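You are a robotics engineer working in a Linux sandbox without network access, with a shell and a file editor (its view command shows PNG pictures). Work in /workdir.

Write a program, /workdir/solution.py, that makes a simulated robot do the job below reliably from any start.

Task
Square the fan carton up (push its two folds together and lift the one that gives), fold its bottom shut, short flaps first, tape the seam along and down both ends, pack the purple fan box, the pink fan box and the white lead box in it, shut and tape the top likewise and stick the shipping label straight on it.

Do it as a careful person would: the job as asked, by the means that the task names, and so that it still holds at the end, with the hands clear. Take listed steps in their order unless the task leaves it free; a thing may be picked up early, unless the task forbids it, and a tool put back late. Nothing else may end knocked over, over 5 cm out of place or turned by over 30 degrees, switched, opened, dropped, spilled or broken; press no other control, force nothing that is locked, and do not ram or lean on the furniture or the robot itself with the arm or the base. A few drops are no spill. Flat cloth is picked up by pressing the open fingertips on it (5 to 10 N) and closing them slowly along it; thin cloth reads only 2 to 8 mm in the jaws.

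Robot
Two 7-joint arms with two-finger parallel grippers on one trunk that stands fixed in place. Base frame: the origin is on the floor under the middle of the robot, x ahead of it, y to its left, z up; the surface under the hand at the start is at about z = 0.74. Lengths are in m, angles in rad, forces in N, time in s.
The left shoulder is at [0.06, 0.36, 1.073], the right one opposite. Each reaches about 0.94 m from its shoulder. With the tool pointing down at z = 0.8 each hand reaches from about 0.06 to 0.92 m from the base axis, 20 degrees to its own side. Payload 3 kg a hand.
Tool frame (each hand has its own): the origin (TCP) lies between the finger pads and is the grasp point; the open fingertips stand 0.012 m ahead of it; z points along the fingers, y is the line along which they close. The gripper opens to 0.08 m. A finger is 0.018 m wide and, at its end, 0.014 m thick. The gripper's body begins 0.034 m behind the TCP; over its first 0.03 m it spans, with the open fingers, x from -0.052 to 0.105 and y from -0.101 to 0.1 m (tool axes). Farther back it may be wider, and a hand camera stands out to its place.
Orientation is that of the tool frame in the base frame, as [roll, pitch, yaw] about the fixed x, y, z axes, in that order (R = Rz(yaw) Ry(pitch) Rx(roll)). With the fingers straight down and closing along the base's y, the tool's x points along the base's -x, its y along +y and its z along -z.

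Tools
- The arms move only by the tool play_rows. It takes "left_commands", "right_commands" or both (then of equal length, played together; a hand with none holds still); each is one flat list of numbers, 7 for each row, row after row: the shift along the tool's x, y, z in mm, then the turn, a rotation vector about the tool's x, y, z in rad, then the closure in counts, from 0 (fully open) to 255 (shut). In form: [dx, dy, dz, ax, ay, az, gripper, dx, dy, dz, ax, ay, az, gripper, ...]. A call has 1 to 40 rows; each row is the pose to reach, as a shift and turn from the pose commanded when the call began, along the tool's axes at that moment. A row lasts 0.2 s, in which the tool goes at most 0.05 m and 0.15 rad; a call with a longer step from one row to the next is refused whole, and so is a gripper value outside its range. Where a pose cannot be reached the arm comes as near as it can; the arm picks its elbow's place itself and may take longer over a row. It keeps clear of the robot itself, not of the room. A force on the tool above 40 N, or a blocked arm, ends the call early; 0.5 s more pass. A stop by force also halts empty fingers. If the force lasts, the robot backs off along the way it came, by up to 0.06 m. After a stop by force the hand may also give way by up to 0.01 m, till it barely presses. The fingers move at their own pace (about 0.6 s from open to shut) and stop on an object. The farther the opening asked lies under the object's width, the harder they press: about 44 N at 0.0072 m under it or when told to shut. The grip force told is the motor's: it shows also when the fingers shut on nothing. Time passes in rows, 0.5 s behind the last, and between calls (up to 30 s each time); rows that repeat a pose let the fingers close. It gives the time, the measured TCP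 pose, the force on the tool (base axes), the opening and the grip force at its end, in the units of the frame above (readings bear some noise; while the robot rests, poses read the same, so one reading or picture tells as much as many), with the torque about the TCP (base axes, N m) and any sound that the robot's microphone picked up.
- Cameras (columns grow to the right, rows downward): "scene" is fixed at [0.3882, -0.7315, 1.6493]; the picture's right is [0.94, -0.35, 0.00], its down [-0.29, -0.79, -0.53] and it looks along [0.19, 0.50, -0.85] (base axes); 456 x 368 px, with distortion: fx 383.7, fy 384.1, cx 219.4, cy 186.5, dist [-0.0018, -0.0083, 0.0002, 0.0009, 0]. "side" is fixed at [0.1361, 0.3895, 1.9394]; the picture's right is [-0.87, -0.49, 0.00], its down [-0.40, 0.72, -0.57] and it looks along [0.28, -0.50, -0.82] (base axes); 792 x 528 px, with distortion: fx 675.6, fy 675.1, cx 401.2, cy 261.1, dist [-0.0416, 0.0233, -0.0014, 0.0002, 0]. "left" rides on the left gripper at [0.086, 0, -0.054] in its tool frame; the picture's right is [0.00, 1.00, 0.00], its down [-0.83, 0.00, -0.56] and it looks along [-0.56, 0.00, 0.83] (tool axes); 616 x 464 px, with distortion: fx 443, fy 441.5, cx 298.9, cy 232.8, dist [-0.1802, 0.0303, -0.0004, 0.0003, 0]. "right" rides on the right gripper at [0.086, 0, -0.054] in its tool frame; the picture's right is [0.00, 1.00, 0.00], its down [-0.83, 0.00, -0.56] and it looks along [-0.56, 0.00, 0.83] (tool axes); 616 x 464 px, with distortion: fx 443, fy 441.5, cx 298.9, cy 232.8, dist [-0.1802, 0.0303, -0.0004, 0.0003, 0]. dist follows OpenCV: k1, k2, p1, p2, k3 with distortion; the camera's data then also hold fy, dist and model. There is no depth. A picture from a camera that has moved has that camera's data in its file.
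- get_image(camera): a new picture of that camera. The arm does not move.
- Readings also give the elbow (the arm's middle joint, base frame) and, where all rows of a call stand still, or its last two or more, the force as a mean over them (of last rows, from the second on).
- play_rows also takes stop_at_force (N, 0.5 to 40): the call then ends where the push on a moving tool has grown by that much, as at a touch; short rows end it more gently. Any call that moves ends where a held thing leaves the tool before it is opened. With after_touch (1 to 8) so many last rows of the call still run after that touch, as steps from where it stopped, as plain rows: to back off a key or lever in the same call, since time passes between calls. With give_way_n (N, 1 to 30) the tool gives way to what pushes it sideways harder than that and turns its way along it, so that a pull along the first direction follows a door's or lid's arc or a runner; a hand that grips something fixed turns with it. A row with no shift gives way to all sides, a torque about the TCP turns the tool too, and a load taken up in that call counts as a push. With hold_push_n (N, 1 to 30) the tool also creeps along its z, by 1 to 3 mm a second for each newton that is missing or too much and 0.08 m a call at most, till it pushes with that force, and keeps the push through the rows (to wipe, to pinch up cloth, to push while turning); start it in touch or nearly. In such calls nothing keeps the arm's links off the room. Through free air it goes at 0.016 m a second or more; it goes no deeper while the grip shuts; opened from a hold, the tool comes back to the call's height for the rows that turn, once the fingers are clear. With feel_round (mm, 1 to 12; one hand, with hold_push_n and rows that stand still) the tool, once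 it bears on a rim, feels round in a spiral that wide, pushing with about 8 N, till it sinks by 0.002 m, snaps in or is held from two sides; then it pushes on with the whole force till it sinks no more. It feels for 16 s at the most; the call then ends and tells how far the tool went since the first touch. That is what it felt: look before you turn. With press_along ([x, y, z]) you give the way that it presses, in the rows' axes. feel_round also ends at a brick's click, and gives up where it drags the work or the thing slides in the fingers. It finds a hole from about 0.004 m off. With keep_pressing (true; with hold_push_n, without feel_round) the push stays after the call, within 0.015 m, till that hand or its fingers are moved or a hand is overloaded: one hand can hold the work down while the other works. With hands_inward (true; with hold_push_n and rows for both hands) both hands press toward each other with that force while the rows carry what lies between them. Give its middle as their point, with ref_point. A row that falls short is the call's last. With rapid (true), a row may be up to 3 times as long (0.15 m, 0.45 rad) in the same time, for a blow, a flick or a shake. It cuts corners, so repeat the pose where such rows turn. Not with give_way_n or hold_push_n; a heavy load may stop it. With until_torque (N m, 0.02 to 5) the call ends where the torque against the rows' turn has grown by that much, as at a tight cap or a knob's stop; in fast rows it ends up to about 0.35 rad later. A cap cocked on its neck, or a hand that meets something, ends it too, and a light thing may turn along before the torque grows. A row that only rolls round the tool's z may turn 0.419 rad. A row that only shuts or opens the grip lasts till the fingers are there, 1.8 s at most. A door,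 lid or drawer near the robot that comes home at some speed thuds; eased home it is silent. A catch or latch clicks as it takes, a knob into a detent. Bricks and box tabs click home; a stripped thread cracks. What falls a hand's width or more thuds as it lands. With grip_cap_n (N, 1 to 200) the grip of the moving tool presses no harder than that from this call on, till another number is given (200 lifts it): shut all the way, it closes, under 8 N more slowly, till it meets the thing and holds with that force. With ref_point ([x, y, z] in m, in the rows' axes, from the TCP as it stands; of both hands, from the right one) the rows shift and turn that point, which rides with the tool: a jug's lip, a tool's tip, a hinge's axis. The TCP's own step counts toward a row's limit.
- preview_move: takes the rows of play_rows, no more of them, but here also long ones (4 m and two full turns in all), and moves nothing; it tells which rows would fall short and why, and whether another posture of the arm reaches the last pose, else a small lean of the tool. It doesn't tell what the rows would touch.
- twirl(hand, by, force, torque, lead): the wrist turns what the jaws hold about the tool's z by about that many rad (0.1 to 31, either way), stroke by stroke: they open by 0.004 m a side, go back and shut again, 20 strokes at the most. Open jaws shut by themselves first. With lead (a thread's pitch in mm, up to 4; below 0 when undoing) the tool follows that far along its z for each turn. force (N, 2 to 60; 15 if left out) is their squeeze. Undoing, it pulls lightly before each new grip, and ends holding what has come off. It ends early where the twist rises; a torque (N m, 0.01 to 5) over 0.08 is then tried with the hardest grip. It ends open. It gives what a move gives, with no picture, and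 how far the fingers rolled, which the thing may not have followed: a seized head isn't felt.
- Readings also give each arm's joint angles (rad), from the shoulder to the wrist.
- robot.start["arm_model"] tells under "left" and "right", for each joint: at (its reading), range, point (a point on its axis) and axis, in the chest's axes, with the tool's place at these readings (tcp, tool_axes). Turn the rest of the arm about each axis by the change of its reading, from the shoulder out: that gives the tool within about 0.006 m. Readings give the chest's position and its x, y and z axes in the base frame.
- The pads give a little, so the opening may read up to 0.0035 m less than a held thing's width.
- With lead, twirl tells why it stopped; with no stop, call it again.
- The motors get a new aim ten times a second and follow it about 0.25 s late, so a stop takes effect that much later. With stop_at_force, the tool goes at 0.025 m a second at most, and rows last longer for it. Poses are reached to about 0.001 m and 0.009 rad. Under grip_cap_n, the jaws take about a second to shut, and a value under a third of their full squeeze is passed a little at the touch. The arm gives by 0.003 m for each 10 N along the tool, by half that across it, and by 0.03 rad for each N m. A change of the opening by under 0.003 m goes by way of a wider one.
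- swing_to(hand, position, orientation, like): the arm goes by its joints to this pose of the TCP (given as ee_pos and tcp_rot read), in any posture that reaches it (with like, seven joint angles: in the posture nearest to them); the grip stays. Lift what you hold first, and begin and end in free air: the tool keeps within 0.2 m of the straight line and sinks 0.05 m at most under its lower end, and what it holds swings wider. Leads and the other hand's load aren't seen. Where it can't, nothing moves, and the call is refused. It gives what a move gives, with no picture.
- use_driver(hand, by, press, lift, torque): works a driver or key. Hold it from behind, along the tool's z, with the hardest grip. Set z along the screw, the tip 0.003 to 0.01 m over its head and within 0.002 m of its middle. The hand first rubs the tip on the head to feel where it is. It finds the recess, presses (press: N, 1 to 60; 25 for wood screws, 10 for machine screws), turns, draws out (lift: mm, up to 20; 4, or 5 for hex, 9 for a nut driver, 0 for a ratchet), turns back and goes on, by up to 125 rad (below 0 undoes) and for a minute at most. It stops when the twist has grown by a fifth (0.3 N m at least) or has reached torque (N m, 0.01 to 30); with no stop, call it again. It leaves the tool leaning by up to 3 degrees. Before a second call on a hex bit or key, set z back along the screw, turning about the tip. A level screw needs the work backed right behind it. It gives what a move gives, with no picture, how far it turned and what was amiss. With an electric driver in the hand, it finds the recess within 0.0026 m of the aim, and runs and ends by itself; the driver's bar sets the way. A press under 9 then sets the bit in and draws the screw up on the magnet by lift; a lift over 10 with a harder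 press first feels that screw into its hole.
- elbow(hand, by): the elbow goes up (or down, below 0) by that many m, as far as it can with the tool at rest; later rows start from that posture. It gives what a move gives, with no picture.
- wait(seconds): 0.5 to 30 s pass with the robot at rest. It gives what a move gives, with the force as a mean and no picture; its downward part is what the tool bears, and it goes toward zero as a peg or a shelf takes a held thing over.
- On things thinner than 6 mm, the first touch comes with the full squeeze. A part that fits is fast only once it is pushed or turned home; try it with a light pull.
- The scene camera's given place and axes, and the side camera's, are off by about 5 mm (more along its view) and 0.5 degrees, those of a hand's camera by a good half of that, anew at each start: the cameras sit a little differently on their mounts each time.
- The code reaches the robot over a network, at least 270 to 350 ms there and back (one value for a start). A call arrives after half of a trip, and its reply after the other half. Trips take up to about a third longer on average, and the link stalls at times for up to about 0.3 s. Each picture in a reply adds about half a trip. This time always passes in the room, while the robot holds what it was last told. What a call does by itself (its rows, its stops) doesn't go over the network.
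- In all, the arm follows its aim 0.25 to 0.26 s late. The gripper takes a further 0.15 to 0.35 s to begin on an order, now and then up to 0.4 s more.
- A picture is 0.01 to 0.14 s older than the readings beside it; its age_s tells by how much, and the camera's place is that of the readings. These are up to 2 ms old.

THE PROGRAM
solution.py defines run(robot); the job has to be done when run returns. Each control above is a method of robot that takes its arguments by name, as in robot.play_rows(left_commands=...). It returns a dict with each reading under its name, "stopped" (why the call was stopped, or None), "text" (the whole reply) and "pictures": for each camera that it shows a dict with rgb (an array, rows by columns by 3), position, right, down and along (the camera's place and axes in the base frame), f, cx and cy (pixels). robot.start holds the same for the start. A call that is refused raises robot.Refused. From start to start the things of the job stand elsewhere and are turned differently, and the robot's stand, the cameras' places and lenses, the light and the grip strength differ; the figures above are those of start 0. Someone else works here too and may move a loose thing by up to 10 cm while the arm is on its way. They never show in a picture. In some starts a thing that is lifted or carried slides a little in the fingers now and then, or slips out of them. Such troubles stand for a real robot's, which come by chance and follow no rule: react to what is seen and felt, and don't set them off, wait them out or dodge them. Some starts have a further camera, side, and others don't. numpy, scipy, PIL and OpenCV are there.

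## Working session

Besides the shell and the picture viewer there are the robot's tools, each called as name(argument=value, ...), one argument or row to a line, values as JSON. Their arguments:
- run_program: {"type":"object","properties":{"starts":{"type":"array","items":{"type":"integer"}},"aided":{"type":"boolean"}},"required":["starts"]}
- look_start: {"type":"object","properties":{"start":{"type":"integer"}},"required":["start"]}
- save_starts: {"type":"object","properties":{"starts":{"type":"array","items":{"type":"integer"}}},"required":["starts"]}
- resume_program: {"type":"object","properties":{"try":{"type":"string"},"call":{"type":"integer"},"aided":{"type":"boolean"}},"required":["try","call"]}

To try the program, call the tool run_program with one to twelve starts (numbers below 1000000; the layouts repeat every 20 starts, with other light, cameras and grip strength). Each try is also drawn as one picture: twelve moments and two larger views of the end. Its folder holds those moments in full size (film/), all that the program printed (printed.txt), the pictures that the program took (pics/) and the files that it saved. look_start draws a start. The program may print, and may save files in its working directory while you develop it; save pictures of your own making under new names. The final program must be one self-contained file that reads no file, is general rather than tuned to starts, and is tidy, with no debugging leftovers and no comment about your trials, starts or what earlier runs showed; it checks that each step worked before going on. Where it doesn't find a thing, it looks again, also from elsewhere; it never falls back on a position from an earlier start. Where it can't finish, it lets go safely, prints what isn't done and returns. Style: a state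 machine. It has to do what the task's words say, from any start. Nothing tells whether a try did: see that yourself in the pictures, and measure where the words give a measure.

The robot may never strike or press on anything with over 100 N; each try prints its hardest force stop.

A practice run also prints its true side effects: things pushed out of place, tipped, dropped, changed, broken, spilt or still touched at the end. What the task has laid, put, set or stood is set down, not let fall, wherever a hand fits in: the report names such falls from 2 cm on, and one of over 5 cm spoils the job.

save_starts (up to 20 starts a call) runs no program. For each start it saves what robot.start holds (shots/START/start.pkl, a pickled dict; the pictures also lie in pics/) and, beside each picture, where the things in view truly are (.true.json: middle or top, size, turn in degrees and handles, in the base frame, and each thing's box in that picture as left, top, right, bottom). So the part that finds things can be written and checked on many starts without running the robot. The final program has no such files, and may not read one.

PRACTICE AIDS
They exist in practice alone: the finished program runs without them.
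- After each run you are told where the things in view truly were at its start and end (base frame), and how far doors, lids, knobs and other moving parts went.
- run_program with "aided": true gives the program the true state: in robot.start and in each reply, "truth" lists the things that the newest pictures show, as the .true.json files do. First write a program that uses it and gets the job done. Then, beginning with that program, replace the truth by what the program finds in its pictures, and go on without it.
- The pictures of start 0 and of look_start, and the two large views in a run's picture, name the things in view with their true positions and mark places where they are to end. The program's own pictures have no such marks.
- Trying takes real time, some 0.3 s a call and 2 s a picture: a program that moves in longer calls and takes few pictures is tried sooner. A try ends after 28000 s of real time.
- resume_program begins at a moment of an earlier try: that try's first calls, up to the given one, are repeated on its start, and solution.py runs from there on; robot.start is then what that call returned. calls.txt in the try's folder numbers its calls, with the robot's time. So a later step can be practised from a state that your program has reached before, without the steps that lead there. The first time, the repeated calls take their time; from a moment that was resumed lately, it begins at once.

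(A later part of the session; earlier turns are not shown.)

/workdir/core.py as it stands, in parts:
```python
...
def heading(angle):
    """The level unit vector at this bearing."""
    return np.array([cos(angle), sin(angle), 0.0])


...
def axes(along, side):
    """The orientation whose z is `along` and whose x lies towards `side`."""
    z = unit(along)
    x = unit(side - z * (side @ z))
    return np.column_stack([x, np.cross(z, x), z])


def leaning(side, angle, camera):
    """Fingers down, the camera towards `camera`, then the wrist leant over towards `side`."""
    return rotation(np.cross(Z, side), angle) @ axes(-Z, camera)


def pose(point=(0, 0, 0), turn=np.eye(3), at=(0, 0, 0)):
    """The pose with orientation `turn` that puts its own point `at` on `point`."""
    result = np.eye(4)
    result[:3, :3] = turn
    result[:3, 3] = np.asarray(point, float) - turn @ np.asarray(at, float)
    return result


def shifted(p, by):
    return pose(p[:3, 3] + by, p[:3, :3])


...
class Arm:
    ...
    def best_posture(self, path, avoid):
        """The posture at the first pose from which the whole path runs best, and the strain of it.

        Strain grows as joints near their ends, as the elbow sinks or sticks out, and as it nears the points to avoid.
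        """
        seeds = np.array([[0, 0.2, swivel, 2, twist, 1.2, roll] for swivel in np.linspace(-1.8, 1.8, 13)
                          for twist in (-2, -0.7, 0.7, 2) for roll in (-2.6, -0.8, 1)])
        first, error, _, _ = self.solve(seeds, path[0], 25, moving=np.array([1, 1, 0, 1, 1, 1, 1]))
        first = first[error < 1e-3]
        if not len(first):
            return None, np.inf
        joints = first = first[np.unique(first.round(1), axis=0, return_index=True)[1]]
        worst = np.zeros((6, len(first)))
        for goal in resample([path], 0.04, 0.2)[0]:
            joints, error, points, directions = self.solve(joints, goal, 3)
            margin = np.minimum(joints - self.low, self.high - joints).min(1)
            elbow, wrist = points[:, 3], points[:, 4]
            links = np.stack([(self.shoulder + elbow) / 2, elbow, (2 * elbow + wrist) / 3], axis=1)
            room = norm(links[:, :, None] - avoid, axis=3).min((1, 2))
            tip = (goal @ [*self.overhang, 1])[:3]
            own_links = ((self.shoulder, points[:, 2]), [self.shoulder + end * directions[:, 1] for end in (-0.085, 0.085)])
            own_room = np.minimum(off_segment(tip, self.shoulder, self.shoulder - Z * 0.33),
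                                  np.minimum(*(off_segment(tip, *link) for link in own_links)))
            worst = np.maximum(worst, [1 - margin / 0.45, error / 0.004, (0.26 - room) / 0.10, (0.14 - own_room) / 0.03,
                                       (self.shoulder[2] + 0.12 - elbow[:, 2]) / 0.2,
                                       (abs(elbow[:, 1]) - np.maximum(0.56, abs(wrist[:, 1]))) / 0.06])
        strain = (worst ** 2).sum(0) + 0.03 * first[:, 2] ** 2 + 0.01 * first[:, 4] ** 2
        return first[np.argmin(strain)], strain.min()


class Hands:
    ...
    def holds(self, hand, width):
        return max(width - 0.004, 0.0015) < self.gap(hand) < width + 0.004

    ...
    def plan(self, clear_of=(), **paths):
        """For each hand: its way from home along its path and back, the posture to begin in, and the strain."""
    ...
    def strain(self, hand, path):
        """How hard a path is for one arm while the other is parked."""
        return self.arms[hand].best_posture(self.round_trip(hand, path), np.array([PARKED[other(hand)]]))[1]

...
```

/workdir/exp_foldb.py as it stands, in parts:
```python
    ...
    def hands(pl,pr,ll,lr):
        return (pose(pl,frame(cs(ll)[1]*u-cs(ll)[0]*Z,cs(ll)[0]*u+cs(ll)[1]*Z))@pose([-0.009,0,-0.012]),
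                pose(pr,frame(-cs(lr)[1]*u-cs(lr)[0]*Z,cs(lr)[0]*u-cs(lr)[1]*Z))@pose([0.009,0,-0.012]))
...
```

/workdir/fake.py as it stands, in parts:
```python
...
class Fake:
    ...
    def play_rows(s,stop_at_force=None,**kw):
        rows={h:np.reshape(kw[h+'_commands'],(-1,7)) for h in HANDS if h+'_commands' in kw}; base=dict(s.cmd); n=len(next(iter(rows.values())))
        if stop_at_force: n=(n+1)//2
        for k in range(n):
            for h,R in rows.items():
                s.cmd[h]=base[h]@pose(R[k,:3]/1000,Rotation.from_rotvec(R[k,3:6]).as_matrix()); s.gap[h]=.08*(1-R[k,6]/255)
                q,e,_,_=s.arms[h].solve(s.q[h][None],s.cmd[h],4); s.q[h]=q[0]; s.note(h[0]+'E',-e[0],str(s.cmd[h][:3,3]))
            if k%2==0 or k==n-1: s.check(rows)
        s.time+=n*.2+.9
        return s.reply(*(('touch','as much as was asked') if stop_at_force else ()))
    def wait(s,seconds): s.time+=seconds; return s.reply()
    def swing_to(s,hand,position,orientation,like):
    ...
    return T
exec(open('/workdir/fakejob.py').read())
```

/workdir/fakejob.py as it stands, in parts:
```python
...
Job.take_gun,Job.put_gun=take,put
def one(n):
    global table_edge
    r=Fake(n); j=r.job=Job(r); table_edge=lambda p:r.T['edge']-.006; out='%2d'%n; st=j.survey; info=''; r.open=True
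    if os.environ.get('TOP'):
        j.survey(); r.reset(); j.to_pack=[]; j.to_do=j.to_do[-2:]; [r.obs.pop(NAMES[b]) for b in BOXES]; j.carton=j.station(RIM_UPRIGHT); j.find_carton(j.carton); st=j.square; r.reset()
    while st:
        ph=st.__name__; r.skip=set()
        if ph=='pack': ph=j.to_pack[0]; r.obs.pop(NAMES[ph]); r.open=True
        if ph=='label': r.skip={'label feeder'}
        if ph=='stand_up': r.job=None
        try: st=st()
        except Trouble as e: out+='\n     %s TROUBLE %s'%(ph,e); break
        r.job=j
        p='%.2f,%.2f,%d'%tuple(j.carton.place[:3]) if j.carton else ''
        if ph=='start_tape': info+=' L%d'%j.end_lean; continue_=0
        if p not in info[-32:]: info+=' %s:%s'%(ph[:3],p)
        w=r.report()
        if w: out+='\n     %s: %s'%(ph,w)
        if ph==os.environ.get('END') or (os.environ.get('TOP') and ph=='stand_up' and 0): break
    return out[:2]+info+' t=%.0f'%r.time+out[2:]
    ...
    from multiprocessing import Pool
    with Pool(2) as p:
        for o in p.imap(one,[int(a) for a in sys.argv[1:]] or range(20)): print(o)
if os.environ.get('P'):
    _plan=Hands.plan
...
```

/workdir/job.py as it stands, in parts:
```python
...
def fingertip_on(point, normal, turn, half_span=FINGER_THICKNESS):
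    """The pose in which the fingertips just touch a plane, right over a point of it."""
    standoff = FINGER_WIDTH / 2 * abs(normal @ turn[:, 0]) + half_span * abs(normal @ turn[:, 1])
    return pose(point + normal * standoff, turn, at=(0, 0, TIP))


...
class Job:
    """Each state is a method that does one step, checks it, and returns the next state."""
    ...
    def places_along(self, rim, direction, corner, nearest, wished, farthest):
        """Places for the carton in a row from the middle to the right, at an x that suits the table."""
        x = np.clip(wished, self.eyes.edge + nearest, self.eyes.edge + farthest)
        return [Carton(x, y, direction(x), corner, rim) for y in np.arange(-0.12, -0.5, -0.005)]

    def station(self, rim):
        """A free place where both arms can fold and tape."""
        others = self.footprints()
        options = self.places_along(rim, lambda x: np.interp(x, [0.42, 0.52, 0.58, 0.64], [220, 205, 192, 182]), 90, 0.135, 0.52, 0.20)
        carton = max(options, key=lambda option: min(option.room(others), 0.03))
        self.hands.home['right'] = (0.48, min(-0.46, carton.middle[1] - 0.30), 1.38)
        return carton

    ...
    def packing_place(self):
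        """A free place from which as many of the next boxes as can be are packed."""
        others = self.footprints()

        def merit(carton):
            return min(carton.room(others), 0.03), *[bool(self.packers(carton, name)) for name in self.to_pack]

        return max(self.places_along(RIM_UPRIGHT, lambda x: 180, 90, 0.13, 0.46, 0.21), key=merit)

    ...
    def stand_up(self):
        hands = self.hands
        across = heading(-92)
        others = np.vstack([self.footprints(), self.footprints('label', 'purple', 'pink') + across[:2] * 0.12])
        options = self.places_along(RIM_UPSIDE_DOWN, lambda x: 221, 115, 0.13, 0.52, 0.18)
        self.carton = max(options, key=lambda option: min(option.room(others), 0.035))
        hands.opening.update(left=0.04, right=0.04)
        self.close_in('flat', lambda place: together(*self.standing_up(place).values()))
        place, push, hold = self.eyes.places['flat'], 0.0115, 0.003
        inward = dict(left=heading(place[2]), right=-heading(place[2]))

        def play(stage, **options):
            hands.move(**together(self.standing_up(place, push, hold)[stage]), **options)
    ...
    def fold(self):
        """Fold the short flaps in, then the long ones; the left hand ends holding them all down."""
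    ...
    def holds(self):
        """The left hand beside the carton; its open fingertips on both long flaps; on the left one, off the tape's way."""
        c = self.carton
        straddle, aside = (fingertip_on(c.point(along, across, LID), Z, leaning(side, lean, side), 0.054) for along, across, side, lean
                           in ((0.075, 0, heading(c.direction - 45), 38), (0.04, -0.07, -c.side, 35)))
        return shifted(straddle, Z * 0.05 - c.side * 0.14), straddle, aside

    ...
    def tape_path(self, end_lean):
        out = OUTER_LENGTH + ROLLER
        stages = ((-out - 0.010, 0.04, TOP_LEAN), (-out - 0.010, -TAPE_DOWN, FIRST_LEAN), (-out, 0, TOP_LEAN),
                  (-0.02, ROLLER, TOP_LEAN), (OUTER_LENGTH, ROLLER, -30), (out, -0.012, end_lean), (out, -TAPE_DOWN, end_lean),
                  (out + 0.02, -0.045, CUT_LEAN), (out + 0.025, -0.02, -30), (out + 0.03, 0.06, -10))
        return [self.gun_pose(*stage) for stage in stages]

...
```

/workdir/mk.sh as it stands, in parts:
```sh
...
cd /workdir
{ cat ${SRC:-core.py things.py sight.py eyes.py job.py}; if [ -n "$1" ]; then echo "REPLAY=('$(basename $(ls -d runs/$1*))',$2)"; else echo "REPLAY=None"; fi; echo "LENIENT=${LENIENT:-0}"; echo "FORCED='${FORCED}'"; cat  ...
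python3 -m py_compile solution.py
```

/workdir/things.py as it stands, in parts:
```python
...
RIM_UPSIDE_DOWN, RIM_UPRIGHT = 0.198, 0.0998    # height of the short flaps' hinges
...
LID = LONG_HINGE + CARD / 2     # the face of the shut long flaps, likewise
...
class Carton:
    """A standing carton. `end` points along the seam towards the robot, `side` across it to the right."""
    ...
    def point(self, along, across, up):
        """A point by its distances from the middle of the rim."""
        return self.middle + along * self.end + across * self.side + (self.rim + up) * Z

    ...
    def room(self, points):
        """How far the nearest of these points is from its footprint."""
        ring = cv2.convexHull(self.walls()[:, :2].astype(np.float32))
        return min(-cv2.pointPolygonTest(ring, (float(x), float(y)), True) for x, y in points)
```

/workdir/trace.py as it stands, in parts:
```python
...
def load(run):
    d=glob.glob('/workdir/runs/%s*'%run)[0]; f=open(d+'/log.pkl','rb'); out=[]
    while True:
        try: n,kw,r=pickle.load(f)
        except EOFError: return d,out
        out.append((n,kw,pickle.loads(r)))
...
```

```bash
cd /workdir; export OMP_NUM_THREADS=1 OPENBLAS_NUM_THREADS=1; python3 - <<'EOF'
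s=open('fakejob.py').read()
i=s.index("if os.environ.get('P'):"); blk=s[i:]; s=s[:i].replace("def one(n):",blk+"def one(n):")
s=s.replace("    with Pool(2) as p:","    if len(sys.argv)==2: print(one(int(sys.argv[1]))); sys.exit()\n    with Pool(2) as p:")
open('fakejob.py','w').write(s)
s=open('fake.py').read()
s=s.replace("        s.time+=n*.2+.9\n","        s.time+=n*.2+.9\n        if os.environ.get('Q') in rows: print('        q',s.q[os.environ['Q']],s.cmd[os.environ['Q']][:3,3])\n")
open('fake.py','w').write(s)
EOF
TOP=1 P=1 Q=left END=end_tape timeout 100 python3 fake.py 6 | cut -c1-220 | tail -32; python3 -c "
import pickle;m=pickle.load(open('shots/6/start.pkl','rb'))['arm_model'];print(m['left']['range'],m['right']['range'])"
```

```text
        q [ 0.36  0.27  0.3   2.   -0.1   0.89  1.15] [ 0.54 -0.    0.97]
        q [ 0.11 -0.48  0.03  2.42  0.02  1.2   0.57] [0.46 0.3  1.12]
      plan find_carton 75 {'left': (array([ 0.15, -0.48, -0.  ,  2.42,  0.01,  1.19, -0.82]), np.float64(0.0)), 'right': (array([-0.23, -0.41, -0.  ,  2.23,  0.02,  1.32, -1.72]), np.float64(0.0))}
        q [ 0.32 -0.24  0.37  1.82  0.09  1.53 -0.28] [0.42 0.03 1.27]
        q [ 0.14 -0.48  0.    2.42  0.02  1.19 -0.82] [0.46 0.3  1.12]
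      plan fold 324 {'left': (array([ 0.97, -0.33, -0.9 ,  2.25, -1.37,  0.01, -0.48]), np.float64(0.05)), 'right': (array([ 0.12, -0.43, -0.3 ,  2.23, -0.13,  1.33,  1.01]), np.float64(0.01))}
        q [ 1.32  0.05 -0.06  2.45 -1.69  0.9   0.85] [ 0.32 -0.11  0.98]
        q [ 1.31  0.38 -0.07  2.22 -1.77  0.89  0.97] [ 0.35 -0.16  0.9 ]
        q [ 1.23  0.47 -0.13  2.19 -1.94  0.81  1.09] [ 0.41 -0.13  0.86]
        q [ 1.19  0.03 -0.18  2.59 -2.12  0.65  1.06] [ 0.36 -0.03  0.92]
        q [ 1.11  0.41 -0.19  2.16 -1.63  0.3   0.58] [ 0.41 -0.13  0.86]
        q [ 1.11  0.04 -0.24  2.57 -1.83  0.33  0.7 ] [ 0.35 -0.01  0.9 ]
        q [ 1.14 -0.6  -0.92  2.42 -0.76  0.49 -1.2 ] [0.59 0.25 1.17]
      plan fold 340 {'left': (array([ 0.49, -0.4 , -0.3 ,  2.47, -0.02,  0.39, -0.15]), np.float64(0.96))}
        q [-0.86 -0.5   1.78  2.69 -0.31 -0.2   1.06] [ 0.39 -0.02  0.91]
        q [-1.39 -0.67  2.31  2.2  -0.3  -0.05  1.11] [ 0.45 -0.15  0.87]
        q [-1.41 -0.7   2.32  2.2  -0.29 -0.07  1.12] [ 0.45 -0.15  0.86]
      plan fold 345 {'right': (array([-0.23, -0.41, -0.  ,  2.23,  0.02,  1.32, -1.72]), np.float64(0.0))}
      plan close_in 122 {'right': (array([-0.23, -0.41, -0.  ,  2.23, -0.  ,  1.32, -0.15]), np.float64(0.0))}
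      plan <lambda> 438 {'right': (array([-0.  , -0.35, -0.3 ,  2.1 ,  1.3 ,  2.26,  1.05]), np.float64(0.48))}
      plan <lambda> 438 {'right': (array([-0.  , -0.35, -0.3 ,  2.1 ,  1.3 ,  2.26,  1.05]), np.float64(0.24))}
      plan <lambda> 438 {'right': (array([-0.  , -0.35, -0.3 ,  2.1 ,  1.3 ,  2.26,  1.05]), np.float64(0.19))}
      plan <lambda> 438 {'right': (array([-0.  , -0.35, -0.3 ,  2.1 ,  1.3 ,  2.26,  1.05]), np.float64(0.15))}
      plan start_tape 441 {'right': (array([-0.  , -0.35, -0.3 ,  2.1 ,  1.3 ,  2.26,  1.05]), np.float64(0.48))}
        q [-2.29 -0.51  2.86  2.23 -1.24 -0.43  0.83] [ 0.45 -0.07  0.86]
        q [-0.87 -0.47  1.88  2.7   0.09 -0.2   0.72] [ 0.39 -0.02  0.91]
        q [ 0.28 -0.38 -0.08  2.47  0.17  0.4  -0.29] [0.58 0.26 1.17]
      plan end_tape 501 {'left': (array([ 0.15, -0.48, -0.  ,  2.42,  0.  ,  1.2 ,  0.15]), np.float64(0.0))}
        q [-0.08 -0.66 -0.42  2.32 -0.25  1.45 -0.38] [0.36 0.58 1.19]
 6 squ:0.52,-0.12,205 L-66 t=246
     run_tape: lE -0.057 [ 0.45 -0.08  0.89]@run478; lJ 0.000 j3@run478
     end_tape: lE -0.021 [ 0.45 -0.07  0.9 ]@end499; lJ 0.000 j3@end499
[[-2.86234, 2.86234], [-1.72788, 1.72788], [-2.86234, 2.86234], [0.10472, 3.03687], [-2.86234, 2.86234], [-0.57596, 3.12414], [-3.64774, 2.07694]] [[-2.86234, 2.86234], [-1.72788, 1.72788], [-2.86234, 2.86234], [0.10472, 3.03687], [-2.86234, 2.86234], [-0.57596, 3.12414], [-3.64774, 2.07694]]
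```

```bash
cd /workdir; export OMP_NUM_THREADS=1 OPENBLAS_NUM_THREADS=1; cat > t_hold.py <<'EOF'
import sys,pickle
src=''.join(open(f).read() for f in ('core.py','things.py','sight.py','eyes.py','job.py'))
src=src.replace("        return first[np.argmin(strain)], strain.min()","        global DBG; DBG=(first,joints,worst,strain,np.array(TR))\n        return first[np.argmin(strain)], strain.min()").replace("        worst = np.zeros((6, len(first)))","        worst = np.zeros((6, len(first))); TR=[]").replace("            margin = np.minimum(joints - self.low","            TR.append(joints)\n            margin = np.minimum(joints - self.low")
exec(src); np.set_printoptions(precision=2,suppress=True,linewidth=200)
class R: start=pickle.load(open('shots/6/start.pkl','rb'))
j=Job(R)
for x,y,d,rim in ((.52,-.12,205,RIM_UPRIGHT),(.52,-.2,205,RIM_UPSIDE_DOWN),(.41,-.14,220,RIM_UPRIGHT),(.64,-.16,182,RIM_UPRIGHT)):
    c=j.carton=Carton(x,y,d,90,rim); b,s,a=j.holds(); j.hands.aim['right']=pose(c.point(-.085,.04,LID),axes(-Z,c.end))
    j.hands.plan(j.tape_path(-48),left=[b,s,a,b]); f,l,w,st,T=DBG; print(x,y,d,rim)
    for i in np.argsort(st)[:7]: print(f[i],w[:,i],'%.2f'%st[i],np.ptp(T[:,i],axis=0))
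EOF
python3 t_hold.py
```

```text
0.52 -0.12 205 0.0998
[ 0.49 -0.4  -0.3   2.47 -0.02  0.39 -0.15] [0.96 0.17 0.   0.   0.   0.  ] 0.96 [2.76 0.41 3.08 0.57 1.64 0.87 1.57]
[ 0.8  -0.45 -0.6   2.46 -0.33  0.42  0.07] [1.   0.51 0.   0.   0.   0.  ] 1.27 [1.13 1.08 1.59 0.67 1.82 0.72 2.06]
[ 1.13 -0.6  -0.9   2.42 -0.73  0.52  0.35] [1.   5.86 0.   0.   0.   0.  ] 35.36 [0.84 1.14 1.29 0.75 2.22 0.62 1.97]
[-0.81 -0.62  0.9   2.39  1.03  0.7  -0.87] [ 1.   23.45  0.    0.    0.04  0.  ] 551.04 [0.77 1.56 1.3  0.77 1.32 1.23 2.5 ]
[ 0.2  -0.38 -0.    2.47  0.24  0.41 -0.34] [ 1.   34.93  0.    0.    0.    0.  ] 1221.36 [2.64 0.42 2.8  0.57 1.62 0.84 1.32]
[-0.11 -0.39  0.3   2.45  0.48  0.45 -0.51] [ 1.  46.2  0.   0.   0.   0. ] 2135.40 [2.46 0.43 2.51 0.57 1.61 0.85 1.1 ]
[-0.44 -0.45  0.6   2.43  0.72  0.52 -0.68] [ 1.   52.37  0.    0.    0.    0.  ] 2743.98 [2.4  0.48 2.45 0.59 1.85 0.86 1.14]
0.52 -0.2 205 0.198
[-0.81 -0.62  0.9   2.39  1.03  0.7  -0.87] [0.   0.14 0.   0.   0.11 0.  ] 0.07 [0.61 0.65 1.19 0.68 0.63 0.35 1.42]
[ 0.8  -0.45 -0.6   2.46 -0.33  0.42  0.07] [0.06 0.3  0.   0.   0.   0.  ] 0.11 [0.77 0.93 1.39 0.75 0.95 0.54 1.57]
[ 1.13 -0.6  -0.9   2.42 -0.73  0.52  0.35] [0.   0.45 0.   0.   0.   0.  ] 0.23 [1.15 1.09 1.62 0.68 0.56 0.57 1.43]
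[ 0.49 -0.4  -0.3   2.47 -0.02  0.39 -0.15] [0.18 0.67 0.   0.   0.   0.92] 1.32 [2.1  1.43 2.28 0.79 1.55 0.74 1.76]
[-0.44 -0.45  0.6   2.43  0.72  0.52 -0.68] [0.98 1.44 0.   0.   0.   0.  ] 3.05 [1.65 0.66 2.41 0.69 0.51 0.48 1.45]
[-0.11 -0.39  0.3   2.45  0.48  0.45 -0.51] [ 1.   94.42  0.    0.    0.    0.  ] 8916.43 [2.12 0.69 2.5  0.67 0.64 0.48 1.57]
[ 0.2  -0.38 -0.    2.47  0.24  0.41 -0.34] [  1.   117.23   0.     0.     0.     0.  ] 13744.57 [2.79 0.68 2.79 0.7  0.55 0.51 1.48]
0.41 -0.14 220 0.0998
[-0.16 -0.39  0.3   2.47  0.19  0.39 -0.08] [0.58 0.29 0.   0.   0.   0.  ] 0.42 [1.41 0.48 2.19 0.69 0.88 0.8  1.37]
[ 0.13 -0.37 -0.    2.47 -0.08  0.38  0.11] [0.65 0.04 0.   0.   0.   0.  ] 0.43 [1.44 0.4  2.21 0.69 0.69 0.8  1.44]
[ 0.43 -0.39 -0.3   2.46 -0.33  0.41  0.29] [0.98 0.23 0.   0.   0.   0.  ] 1.02 [1.62 0.48 2.62 0.68 0.66 1.03 1.75]
[ 0.75 -0.44 -0.6   2.44 -0.6   0.47  0.48] [ 1.   10.02  0.    0.    0.    0.  ] 101.51 [0.23 1.   1.12 0.72 1.56 0.63 1.6 ]
[-0.47 -0.45  0.6   2.45  0.48  0.43 -0.29] [ 1.   10.5   0.    0.    0.01  0.  ] 111.20 [1.57 0.77 2.22 0.69 0.99 0.91 1.29]
[-0.82 -0.6   0.9   2.41  0.85  0.57 -0.54] [ 1.   16.5   0.    0.    0.34  0.  ] 273.52 [1.38 1.56 1.95 0.91 1.69 1.16 3.22]
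[ 1.11 -0.6  -0.9   2.4  -0.94  0.62  0.7 ] [ 1.   20.12  0.    0.    0.    0.  ] 405.86 [0.48 1.08 0.97 0.68 1.46 0.6  1.47]
0.64 -0.16 182 0.0998
[-0.87 -0.71  0.9   2.37  1.22  1.03 -1.29] [0.   0.07 0.   0.   0.03 0.  ] 0.04 [0.93 0.58 1.33 0.65 0.74 0.62 0.83]
[ 0.57 -0.43 -0.3   2.46  0.35  0.52 -0.75] [0.   0.24 0.   0.   0.   0.  ] 0.06 [0.67 1.15 0.38 0.73 1.36 0.6  1.03]
[-0.44 -0.49  0.6   2.4   0.95  0.77 -1.15] [0.26 0.22 0.   0.   0.   0.  ] 0.14 [1.43 1.27 1.03 0.56 0.8  1.04 0.74]
[-0.08 -0.42  0.3   2.42  0.76  0.66 -1.03] [0.29 0.93 0.   0.   0.   0.  ] 0.95 [1.08 1.12 0.71 0.68 1.01 0.85 0.8 ]
[ 0.88 -0.5  -0.6   2.47  0.05  0.49 -0.54] [0.   1.46 0.   0.   0.   0.  ] 2.15 [0.85 1.43 0.53 0.78 1.85 0.83 1.43]
[ 0.25 -0.4  -0.    2.44  0.57  0.58 -0.9 ] [ 1.   46.82  0.    0.    0.53  0.  ] 2193.45 [1.8  1.86 1.79 1.55 2.04 1.06 2.74]
[ 1.2  -0.66 -0.9   2.46 -0.4   0.53 -0.21] [  1.   124.6    0.     0.     0.47   0.  ] 15527.13 [1.62 1.33 1.93 1.37 3.26 1.   3.49]
```

```bash
cd /workdir; export OMP_NUM_THREADS=1 OPENBLAS_NUM_THREADS=1; python3 - <<'EOF'
s=open('core.py').read()
s=s.replace("worst = np.zeros((6, len(first)))","worst = np.zeros((7, len(first)))")
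s=s.replace("""(self.shoulder[2] + 0.12 - elbow[:, 2]) / 0.2,
""","""(self.shoulder[2] + 0.12 - elbow[:, 2]) / 0.2, abs(joints - first)[:, 2] - 1.5,
""")
s=s.replace("Strain grows as joints near their ends, as the elbow sinks or sticks out, and as it nears the points to avoid.","Strain grows as joints near their ends, and as the elbow sinks, swings round, sticks out or nears the points to avoid.")
open('core.py','w').write(s)
EOF
cat > scan2.py <<'EOF'
import sys,pickle,itertools
exec(''.join(open(f).read() for f in ('core.py','things.py','sight.py','eyes.py','job.py')))
class R: start=pickle.load(open('shots/6/start.pkl','rb'))
class Stop(Exception): pass
def one(a):
    rim,x,d=a; o='%.2f %d '%(x,d)
    for y in (-.12,-.17,-.22,-.27,-.33):
        j=Job(R); h=j.hands; c=j.carton=Carton(x,y,d,90,rim); h.home['right']=(0.48,min(-0.46,y-0.30),1.38); got={}
        def prep(**p): got.update(h.plan(**p)); raise Stop
        h.prepare=prep
        try: j.fold()
        except Stop: pass
        b,s,a=j.holds(); h.aim['right']=pose(c.point(-.085,.04,LID),axes(-Z,c.end))
        hold=h.plan(j.tape_path(-48),left=[b,s,a,b])['left'][2]; h.aim['left']=s
        t=[h.plan(right=j.tape_path(l))['right'][2] for l in (-60,-48)]
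        o+='| '+' '.join('%3.1f'%min(v,9.9) for v in (got['left'][2],got['right'][2],hold,*t))+' '
    return o
from multiprocessing import Pool
with Pool(2) as p:
    for rim in (RIM_UPSIDE_DOWN,RIM_UPRIGHT):
        print('rim',rim,'cols y=-.12 -.17 -.22 -.27 -.33: foldL foldR hold tape60 tape48')
        for o in p.imap(one,[(rim,x,d) for x,ds in ((.38,(205,212,220)),(.42,(205,212,220)),(.46,(200,207,214)),(.50,(195,202,209)),(.55,(190,198,206)),(.64,(176,182,190))) for d in ds]): print(o,flush=True)
EOF
time timeout 560 python3 scan2.py
```

```text
rim 0.198 cols y=-.12 -.17 -.22 -.27 -.33: foldL foldR hold tape60 tape48
0.38 205 | 0.3 0.0 0.3 9.9 9.9 | 0.1 0.2 0.2 9.9 9.9 | 0.0 0.4 0.2 5.9 4.1 | 0.0 0.9 0.1 1.8 1.5 | 0.0 1.8 0.1 1.7 1.7 
0.38 212 | 0.1 0.1 0.3 9.9 4.8 | 0.1 0.4 0.2 5.1 3.0 | 0.0 0.7 0.2 1.7 1.2 | 0.0 1.4 0.2 1.4 1.5 | 0.0 3.0 0.1 2.3 2.3 
0.38 220 | 0.1 0.4 0.3 2.6 1.1 | 0.0 0.8 0.2 1.0 0.8 | 0.0 1.4 0.2 1.4 1.4 | 0.0 2.4 0.1 1.6 1.6 | 0.1 3.4 0.1 2.6 2.6 
0.42 205 | 0.2 0.0 0.2 9.9 8.1 | 0.1 0.1 0.1 6.9 2.6 | 0.0 0.4 0.1 2.7 1.4 | 0.0 0.9 0.1 0.8 0.8 | 0.0 2.0 0.1 1.3 1.4 
0.42 212 | 0.1 0.1 0.2 3.5 0.9 | 0.0 0.5 0.2 1.7 0.7 | 0.0 0.9 0.1 0.7 0.8 | 0.0 1.7 0.1 1.2 1.2 | 0.0 2.9 0.1 2.0 2.0 
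0.42 220 | 0.0 0.5 0.3 0.5 0.3 | 0.0 1.2 0.2 0.7 0.6 | 0.0 1.9 0.2 1.3 1.3 | 0.0 2.8 0.1 1.4 1.4 | 0.1 3.3 0.1 2.4 2.4 
0.46 200 | 0.2 0.1 0.1 9.9 2.8 | 0.1 0.0 0.1 5.2 1.1 | 0.0 0.2 0.1 2.7 0.8 | 0.0 0.6 0.1 0.7 0.5 | 0.0 1.6 0.0 0.6 0.7 
0.46 207 | 0.1 0.0 0.1 1.7 0.6 | 0.0 0.2 0.1 1.2 0.4 | 0.0 0.7 0.1 0.5 0.4 | 0.0 1.5 0.1 0.6 0.6 | 0.0 2.7 0.0 1.2 1.2 
0.46 214 | 0.0 0.3 0.2 0.3 0.2 | 0.0 0.7 0.1 0.3 0.3 | 0.0 1.5 0.1 0.6 0.6 | 0.0 2.5 0.1 1.2 1.2 | 0.0 3.5 0.0 1.6 1.6 
0.50 195 | 0.2 0.1 0.1 9.9 1.0 | 0.1 0.0 0.0 3.6 0.8 | 0.1 0.1 0.1 1.7 0.5 | 0.1 0.3 0.0 0.6 0.3 | 0.1 1.0 0.0 0.3 0.3 
0.50 202 | 0.1 0.0 0.1 0.8 0.5 | 0.0 0.1 0.1 0.6 0.3 | 0.0 0.4 0.1 0.4 0.2 | 0.0 0.8 0.0 0.2 0.2 | 0.0 2.0 0.0 0.6 0.6 
0.50 209 | 0.0 0.1 0.1 0.2 0.1 | 0.0 0.4 0.1 0.2 0.1 | 0.0 0.9 0.1 0.2 0.2 | 0.0 1.9 0.0 0.6 0.6 | 0.0 3.2 0.0 1.0 1.0 
0.55 190 | 0.2 0.1 0.0 1.1 0.7 | 0.1 0.1 0.0 0.9 0.6 | 0.1 0.0 0.0 0.6 0.4 | 0.1 0.1 0.0 0.3 0.2 | 0.1 0.4 0.0 0.1 0.1 
0.55 198 | 0.1 0.1 0.1 0.5 0.3 | 0.2 0.0 0.1 0.3 0.2 | 0.2 0.1 0.1 0.2 0.1 | 0.2 0.4 0.0 0.1 0.0 | 0.2 1.0 0.0 0.2 0.2 
0.55 206 | 0.0 0.1 0.1 0.1 0.0 | 0.0 0.2 0.1 0.1 0.0 | 0.0 0.5 0.0 0.1 0.1 | 0.0 1.1 0.0 0.2 0.2 | 0.0 2.4 0.0 0.6 0.6 
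0.64 176 | 0.4 0.3 0.0 0.5 0.3 | 0.4 0.2 0.0 0.6 0.4 | 0.3 0.1 0.0 0.6 0.3 | 0.2 0.1 0.0 0.4 0.2 | 0.2 0.1 0.0 0.2 0.1 
0.64 182 | 0.5 0.1 0.0 0.4 0.2 | 0.3 0.1 0.0 0.4 0.2 | 0.2 0.1 0.0 0.3 0.1 | 0.1 0.1 0.0 0.2 0.1 | 0.3 0.1 0.0 0.1 0.0 
0.64 190 | 0.3 0.1 0.0 0.2 0.1 | 0.1 0.1 0.0 0.1 0.0 | 0.1 0.1 0.0 0.1 0.0 | 0.2 0.1 0.0 0.1 0.1 | 0.2 0.3 0.0 0.4 0.4 
rim 0.0998 cols y=-.12 -.17 -.22 -.27 -.33: foldL foldR hold tape60 tape48
0.38 205 | 0.2 0.1 4.2 9.9 9.9 | 0.1 0.3 2.2 9.9 9.9 | 0.1 0.4 2.4 5.0 4.4 | 0.0 0.7 0.4 0.9 0.8 | 0.0 1.2 0.6 0.6 0.6 
0.38 212 | 0.1 0.1 1.5 9.8 4.3 | 0.1 0.2 1.4 4.8 3.1 | 0.0 0.5 1.5 0.9 0.8 | 0.0 0.9 0.6 0.5 0.5 | 0.0 1.3 0.6 0.9 0.9 
0.38 220 | 0.1 0.2 1.0 2.3 0.9 | 0.0 0.5 0.9 0.5 0.4 | 0.0 0.8 0.8 0.5 0.5 | 0.0 1.4 0.6 0.9 0.9 | 0.2 1.3 0.7 1.5 1.5 
0.42 205 | 0.2 0.0 2.8 9.9 3.2 | 0.1 0.1 2.4 6.7 2.7 | 0.0 0.2 1.1 2.5 1.2 | 0.0 0.5 0.4 0.4 0.4 | 0.0 1.0 0.4 0.5 0.5 
0.42 212 | 0.1 0.0 1.6 3.3 0.8 | 0.0 0.2 1.6 1.5 0.5 | 0.0 0.5 0.9 0.4 0.3 | 0.0 0.9 0.6 0.5 0.5 | 0.0 1.2 0.5 1.0 1.0 
0.42 220 | 0.0 0.1 1.1 0.3 0.2 | 0.0 0.4 1.0 0.3 0.3 | 0.0 0.8 0.7 0.6 0.6 | 0.0 1.1 0.6 0.7 0.7 | 0.2 1.2 0.5 1.6 1.6 
0.46 200 | 0.2 0.0 0.3 5.4 1.0 | 0.2 0.0 5.0 4.3 1.1 | 0.1 0.0 0.8 2.5 0.7 | 0.1 0.2 0.3 0.4 0.3 | 0.1 0.6 0.2 0.3 0.3 
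0.46 207 | 0.1 0.0 2.5 1.5 0.5 | 0.0 0.0 2.5 1.0 0.3 | 0.0 0.2 0.9 0.2 0.2 | 0.0 0.5 0.4 0.3 0.2 | 0.0 0.9 0.3 0.6 0.6 
0.46 214 | 0.0 0.0 1.6 0.2 0.2 | 0.0 0.1 1.8 0.2 0.1 | 0.0 0.5 1.0 0.3 0.3 | 0.0 0.8 0.4 0.6 0.7 | 0.1 1.1 0.3 1.2 1.2 
0.50 195 | 0.2 0.1 0.1 1.0 0.8 | 0.1 0.0 0.1 1.6 0.6 | 0.1 0.0 0.1 1.4 0.4 | 0.1 0.0 0.3 0.4 0.2 | 0.1 0.2 0.1 0.1 0.1 
0.50 202 | 0.1 0.0 9.9 0.5 0.4 | 0.1 0.0 1.1 0.4 0.3 | 0.1 0.0 0.6 0.2 0.1 | 0.1 0.2 0.3 0.1 0.1 | 0.0 0.6 0.1 0.3 0.3 
0.50 209 | 0.0 0.0 2.5 0.2 0.1 | 0.0 0.0 0.9 0.1 0.1 | 0.0 0.2 0.7 0.1 0.1 | 0.0 0.6 0.4 0.3 0.3 | 0.0 1.0 0.1 0.7 0.7 
0.55 190 | 9.2 0.1 0.0 0.7 0.5 | 9.9 0.0 0.0 0.6 0.4 | 1.6 0.0 0.1 0.4 0.3 | 0.7 0.0 0.2 0.2 0.2 | 0.2 0.1 0.0 0.1 0.0 
0.55 198 | 0.2 0.0 2.8 0.3 0.2 | 0.1 0.0 0.2 0.2 0.1 | 0.1 0.0 0.3 0.1 0.1 | 0.1 0.1 0.2 0.0 0.0 | 0.1 0.2 0.0 0.1 0.1 
0.55 206 | 0.0 0.0 1.3 0.1 0.0 | 0.0 0.0 4.6 0.0 0.0 | 0.0 0.2 0.4 0.0 0.0 | 0.0 0.3 0.2 0.2 0.2 | 0.0 0.8 0.1 0.5 0.5 
0.64 176 | 9.9 0.3 0.0 0.3 0.2 | 2.8 0.1 0.0 0.4 0.3 | 9.9 0.1 0.0 0.3 0.2 | 1.2 0.0 0.0 0.3 0.2 | 0.8 0.0 0.0 0.1 0.1 
0.64 182 | 2.3 0.1 0.0 0.2 0.1 | 3.0 0.0 0.0 0.2 0.1 | 3.5 0.0 0.0 0.2 0.1 | 1.0 0.0 0.0 0.1 0.1 | 0.6 0.0 0.0 0.1 0.1 
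0.64 190 | 1.7 0.0 0.1 0.2 0.1 | 5.2 0.0 0.1 0.1 0.1 | 4.9 0.0 0.1 0.1 0.1 | 1.2 0.0 0.0 0.2 0.2 | 2.6 0.1 0.1 0.7 0.7 
real	1m27.216s
user	2m49.596s
sys	0m0.167s
```

```bash
cd /workdir; export OMP_NUM_THREADS=1 OPENBLAS_NUM_THREADS=1; cat > scan3.py <<'EOF'
import sys,pickle,itertools
exec(''.join(open(f).read() for f in ('core.py','things.py','sight.py','eyes.py','job.py')))
class R: start=pickle.load(open('shots/6/start.pkl','rb'))
def one(a):
    rim,x,d=a; o='%.2f %d '%(x,d)
    for y in (-.12,-.16,-.20,-.27):
        j=Job(R); h=j.hands; c=j.carton=Carton(x,y,d,90,rim); o+='|'
        h.aim['right']=pose(c.point(-.085,.04,LID),axes(-Z,c.end))
        for (lf,up,fa),l1,l2 in (((.1,.07,0),38,35),((.05,.1,0),38,35),((.1,.07,.04),38,35),((.1,.07,0),38,22),((.1,.07,.04),38,22),((.1,.07,.04),38,48)):
            s,a=(fingertip_on(c.point(al,ac,LID),Z,leaning(sd,le,sd),.054) for al,ac,sd,le in((.075,0,heading(d-45),l1),(.04,-.07,-c.side,l2)))
            b=shifted(s,Z*up-c.side*lf-c.end*fa)
            o+=' %3.1f'%min(9.9,h.plan(j.tape_path(-48),left=[b,s,a,b])['left'][2])
    return o
from multiprocessing import Pool
with Pool(2) as p:
    for rim in (RIM_UPSIDE_DOWN,RIM_UPRIGHT):
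        for o in p.imap(one,[(rim,x,d) for x,d in ((.38,214),(.41,220),(.45,214),(.5,207),(.52,205),(.55,198),(.58,193),(.64,182))]): print(o,flush=True)
EOF
time timeout 560 python3 scan3.py
```

```text
0.38 214 | 0.2 0.1 0.1 0.1 0.1 2.0| 0.2 0.1 0.1 0.1 0.1 0.9| 0.2 0.1 0.1 0.0 0.0 0.9| 0.1 0.1 0.1 0.0 0.0 0.3
0.41 220 | 0.2 0.1 0.2 0.1 0.1 0.9| 0.1 0.1 0.1 0.1 0.0 0.7| 0.1 0.1 0.1 0.0 0.0 0.5| 0.1 0.0 0.1 0.0 0.0 0.3
0.45 214 | 0.1 0.1 0.1 0.1 0.0 7.1| 0.1 0.1 0.1 0.0 0.0 1.4| 0.1 0.1 0.1 0.0 0.0 0.7| 0.1 0.0 0.0 0.0 0.0 0.1
0.50 207 | 0.1 0.1 0.1 0.0 0.0 0.3| 0.1 0.1 0.1 0.0 0.0 0.3| 0.1 0.1 0.1 0.0 0.0 0.2| 0.0 0.0 0.0 0.0 0.0 0.0
0.52 205 | 0.1 0.1 0.1 0.0 0.0 0.2| 0.1 0.1 0.0 0.0 0.0 0.1| 0.0 0.1 0.0 0.0 0.0 0.1| 0.0 0.0 0.0 0.0 0.0 0.0
0.55 198 | 0.0 0.0 0.0 0.0 0.0 0.1| 0.0 0.0 0.0 0.0 0.0 0.1| 0.0 0.0 0.0 0.0 0.0 0.0| 0.0 0.0 0.0 0.0 0.0 0.0
0.58 193 | 0.0 0.0 0.0 0.0 0.0 0.0| 0.0 0.0 0.0 0.0 0.0 0.0| 0.0 0.0 0.0 0.0 0.0 0.0| 0.0 0.0 0.0 0.0 0.0 0.1
0.64 182 | 0.0 0.0 0.0 0.0 0.0 0.0| 0.0 0.0 0.0 0.0 0.0 0.0| 0.0 0.0 0.0 0.0 0.0 0.0| 0.0 0.0 0.0 0.0 0.0 0.0
0.38 214 | 1.3 0.9 1.3 0.3 0.2 9.9| 1.1 1.2 1.2 0.2 0.2 9.9| 1.3 1.0 1.2 0.3 0.2 9.9| 0.5 0.3 0.5 0.3 0.4 0.9
0.41 220 | 1.0 1.0 0.9 0.2 0.2 9.9| 0.9 0.9 0.9 0.2 0.2 9.9| 1.0 0.9 1.0 0.3 0.2 9.9| 0.5 0.2 0.4 0.4 0.4 1.0
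0.45 214 | 1.5 1.5 1.5 0.1 0.1 9.9| 0.9 0.9 0.9 0.1 0.1 3.2| 0.7 0.6 0.7 0.2 0.2 6.4| 0.3 0.1 0.2 0.3 0.2 0.8
0.50 207 | 0.7 0.5 0.7 0.1 0.1 9.9| 0.5 0.5 0.5 0.1 0.1 0.8| 0.4 0.2 0.3 0.1 0.1 0.5| 0.2 0.1 0.1 0.1 0.0 0.4
0.52 205 | 0.6 0.1 0.6 0.1 0.0 6.4| 0.4 0.4 0.4 0.1 0.1 0.9| 0.3 0.2 0.3 0.1 0.1 0.5| 0.1 0.1 0.1 0.0 0.0 0.3
0.55 198 | 0.1 0.1 0.0 0.0 0.0 0.1| 0.1 0.1 0.1 0.0 0.0 0.1| 0.2 0.1 0.1 0.1 0.0 0.3| 0.0 0.0 0.0 0.0 0.0 0.2
0.58 193 | 0.0 0.1 0.0 0.0 0.0 0.0| 0.1 0.1 0.0 0.0 0.0 0.0| 0.1 0.1 0.1 0.1 0.0 0.1| 0.0 0.0 0.0 0.0 0.0 0.2
0.64 182 | 0.0 0.0 0.0 0.0 0.0 0.0| 0.0 0.0 0.0 0.0 0.0 0.0| 0.0 0.0 0.0 0.0 0.0 0.0| 0.0 0.0 0.0 0.0 0.0 0.0
real	0m30.593s
user	0m57.338s
sys	0m0.138s
```

```bash
cd /workdir; export OMP_NUM_THREADS=1 OPENBLAS_NUM_THREADS=1; python3 - <<'EOF'
s=open('job.py').read()
def rep(a,b,cnt=1):
    global s
    assert s.count(a)>=1,a
    s=s.replace(a,b,cnt)
rep("(0.04, -0.07, -c.side, 35)","(0.04, -0.07, -c.side, 22)")
rep("return shifted(straddle, Z * 0.05 - c.side * 0.14), straddle, aside","return shifted(straddle, Z * 0.07 - c.side * 0.11 - c.end * 0.03), straddle, aside")
rep("return [Carton(x, y, direction(x), corner, rim) for y","return [Carton(x, y, direction(x, y), corner, rim) for y")
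rep("lambda x: 180,","lambda x, y: 180,"); rep("lambda x: 221,","lambda x, y: 221,")
rep('''        options = self.places_along(rim, lambda x: np.interp(x, [0.42, 0.52, 0.58, 0.64], [220, 205, 192, 182]), 90, 0.135, 0.52, 0.20)
        carton = max(options, key=lambda option: min(option.room(others), 0.03))
''','''        options = self.places_along(rim, lambda x, y: 290 - 140 * x + 88 * y, 90, 0.135, 0.52, 0.22 if self.to_pack else 0.178)
        wished = np.interp(options[0].middle[0], [0.42, 0.52], [-0.17 if self.to_pack else -0.23, -0.14])
        carton = max(options, key=lambda option: (min(option.room(others), 0.03), -abs(option.middle[1] - wished)))
''')
open('job.py','w').write(s)
EOF
cat > t_hold.py <<'EOF'
import sys,pickle
src=''.join(open(f).read() for f in ('core.py','things.py','sight.py','eyes.py','job.py'))
src=src.replace("        return first[np.argmin(strain)], strain.min()","        global DBG; DBG=(first,joints,worst,strain,np.array(TR))\n        return first[np.argmin(strain)], strain.min()").replace("        worst = np.zeros((7, len(first)))","        worst = np.zeros((7, len(first))); TR=[]").replace("            margin = np.minimum(joints - self.low","            TR.append(joints)\n            margin = np.minimum(joints - self.low")
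exec(src); np.set_printoptions(precision=2,suppress=True,linewidth=200)
class R: start=pickle.load(open('shots/6/start.pkl','rb'))
class Stop(Exception): pass
for x,y,d,rim in ((.55,-.14,190,RIM_UPRIGHT),(.58,-.14,196,RIM_UPRIGHT),(.64,-.16,186,RIM_UPRIGHT)):
    j=Job(R); h=j.hands; c=j.carton=Carton(x,y,d,90,rim)
    def prep(**p): h.plan(left=p['left']); raise Stop
    h.prepare=prep
    try: j.fold()
    except Stop: pass
    f,l,w,st,T=DBG; print(x,y,d,rim)
    for i in np.argsort(st)[:4]: print(f[i],w[:,i],'%.2f'%st[i],T[:,i].min(0),T[:,i].max(0))
EOF
python3 t_hold.py
```

```text
0.55 -0.14 190 0.0998
[-0.73 -0.48  0.9   2.25  1.64  0.48 -3.01] [1.   2.11 0.   0.   0.53 0.   0.  ] 5.77 [-1.08 -1.43  0.82  2.    1.11  0.04 -3.23] [-0.51 -0.49  2.12  2.55  2.86  0.79 -2.63]
[-0.33 -0.33  0.6   2.25  1.51  0.29 -3.01] [1.   5.84 0.   0.   0.53 0.02 0.  ] 35.48 [-1.08 -1.43  0.63  2.    1.11  0.04 -3.64] [-0.25 -0.36  2.12  2.55  2.86  0.79 -2.63]
[ 0.02 -0.28  0.3   2.26  1.42  0.18 -2.99] [1.   6.65 0.   0.   0.53 0.32 0.  ] 45.57 [-1.08 -1.43  0.33  2.    1.11  0.03 -3.65] [ 0.11 -0.3   2.12  2.55  2.86  0.79 -2.63]
[ 0.36 -0.27 -0.    2.27  1.32  0.1  -2.94] [ 1.   13.44  0.    0.    0.53  0.62  0.  ] 182.21 [-1.08 -1.43  0.01  2.    1.11 -0.03 -3.65] [ 0.46 -0.27  2.12  2.55  2.86  0.79 -2.63]
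0.58 -0.14 196 0.0998
[ 0.99 -0.15 -0.9   1.91 -2.47 -0.31  0.7 ] [0.4  0.55 0.   0.   0.   0.   0.  ] 0.55 [ 0.48 -0.45 -0.69  1.99 -2.59 -0.23 -1.78] [ 0.86  0.52  0.3   2.59 -0.12  0.84  1.18]
[-0.71 -0.43  0.9   2.24  1.6   0.34 -2.96] [1.   0.54 0.   0.   0.49 0.17 0.  ] 1.61 [-1.52 -1.39  0.68  1.83  0.94 -0.11 -3.23] [-0.45 -0.16  2.57  2.5   2.86  0.62 -2.29]
[-0.32 -0.3   0.6   2.24  1.48  0.17 -2.95] [1.   3.86 0.   0.   0.49 0.47 0.  ] 16.38 [-1.52 -1.39  0.63  1.83  0.94 -0.11 -3.62] [-0.25 -0.16  2.57  2.5   2.86  0.62 -2.29]
[ 0.02 -0.26  0.3   2.25  1.39  0.08 -2.91] [1.   6.02 0.   0.   0.49 0.77 0.  ] 38.05 [-1.52 -1.39  0.32  1.83  0.94 -0.11 -3.65] [ 0.09 -0.16  2.57  2.5   2.86  0.62 -2.29]
0.64 -0.16 186 0.0998
[ 1.7  -1.14 -1.2   2.26 -1.65  0.56 -0.85] [1.   3.65 0.   0.   0.21 0.   1.01] 15.46 [ 1.56 -1.22 -2.    1.94 -2.76  0.49 -1.28] [ 2.86 -0.78 -1.12  2.47 -1.1   1.13  0.36]
[-0.75 -0.52  0.9   2.27  1.65  0.57 -3.04] [1.   4.22 0.   0.   0.48 0.   0.  ] 19.13 [-1.26 -1.4   0.92  1.84  1.25  0.21 -3.37] [-0.68 -0.54  2.05  2.41  2.86  0.97 -2.64]
[-0.34 -0.35  0.6   2.26  1.52  0.37 -3.04] [1.   7.   0.   0.   0.48 0.   0.  ] 50.33 [-1.26 -1.4   0.64  1.84  1.25  0.14 -3.65] [-0.27 -0.3   2.05  2.41  2.86  0.97 -2.64]
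[ 0.92 -0.12 -0.9   1.99 -2.   -0.46  0.15] [ 1.   15.77  0.    0.    0.15  0.    0.96] 250.73 [ 1.03 -1.18 -2.02  1.94 -2.74 -0.33 -1.29] [ 2.86 -0.19 -0.93  2.44 -1.08  1.09  0.59]
```

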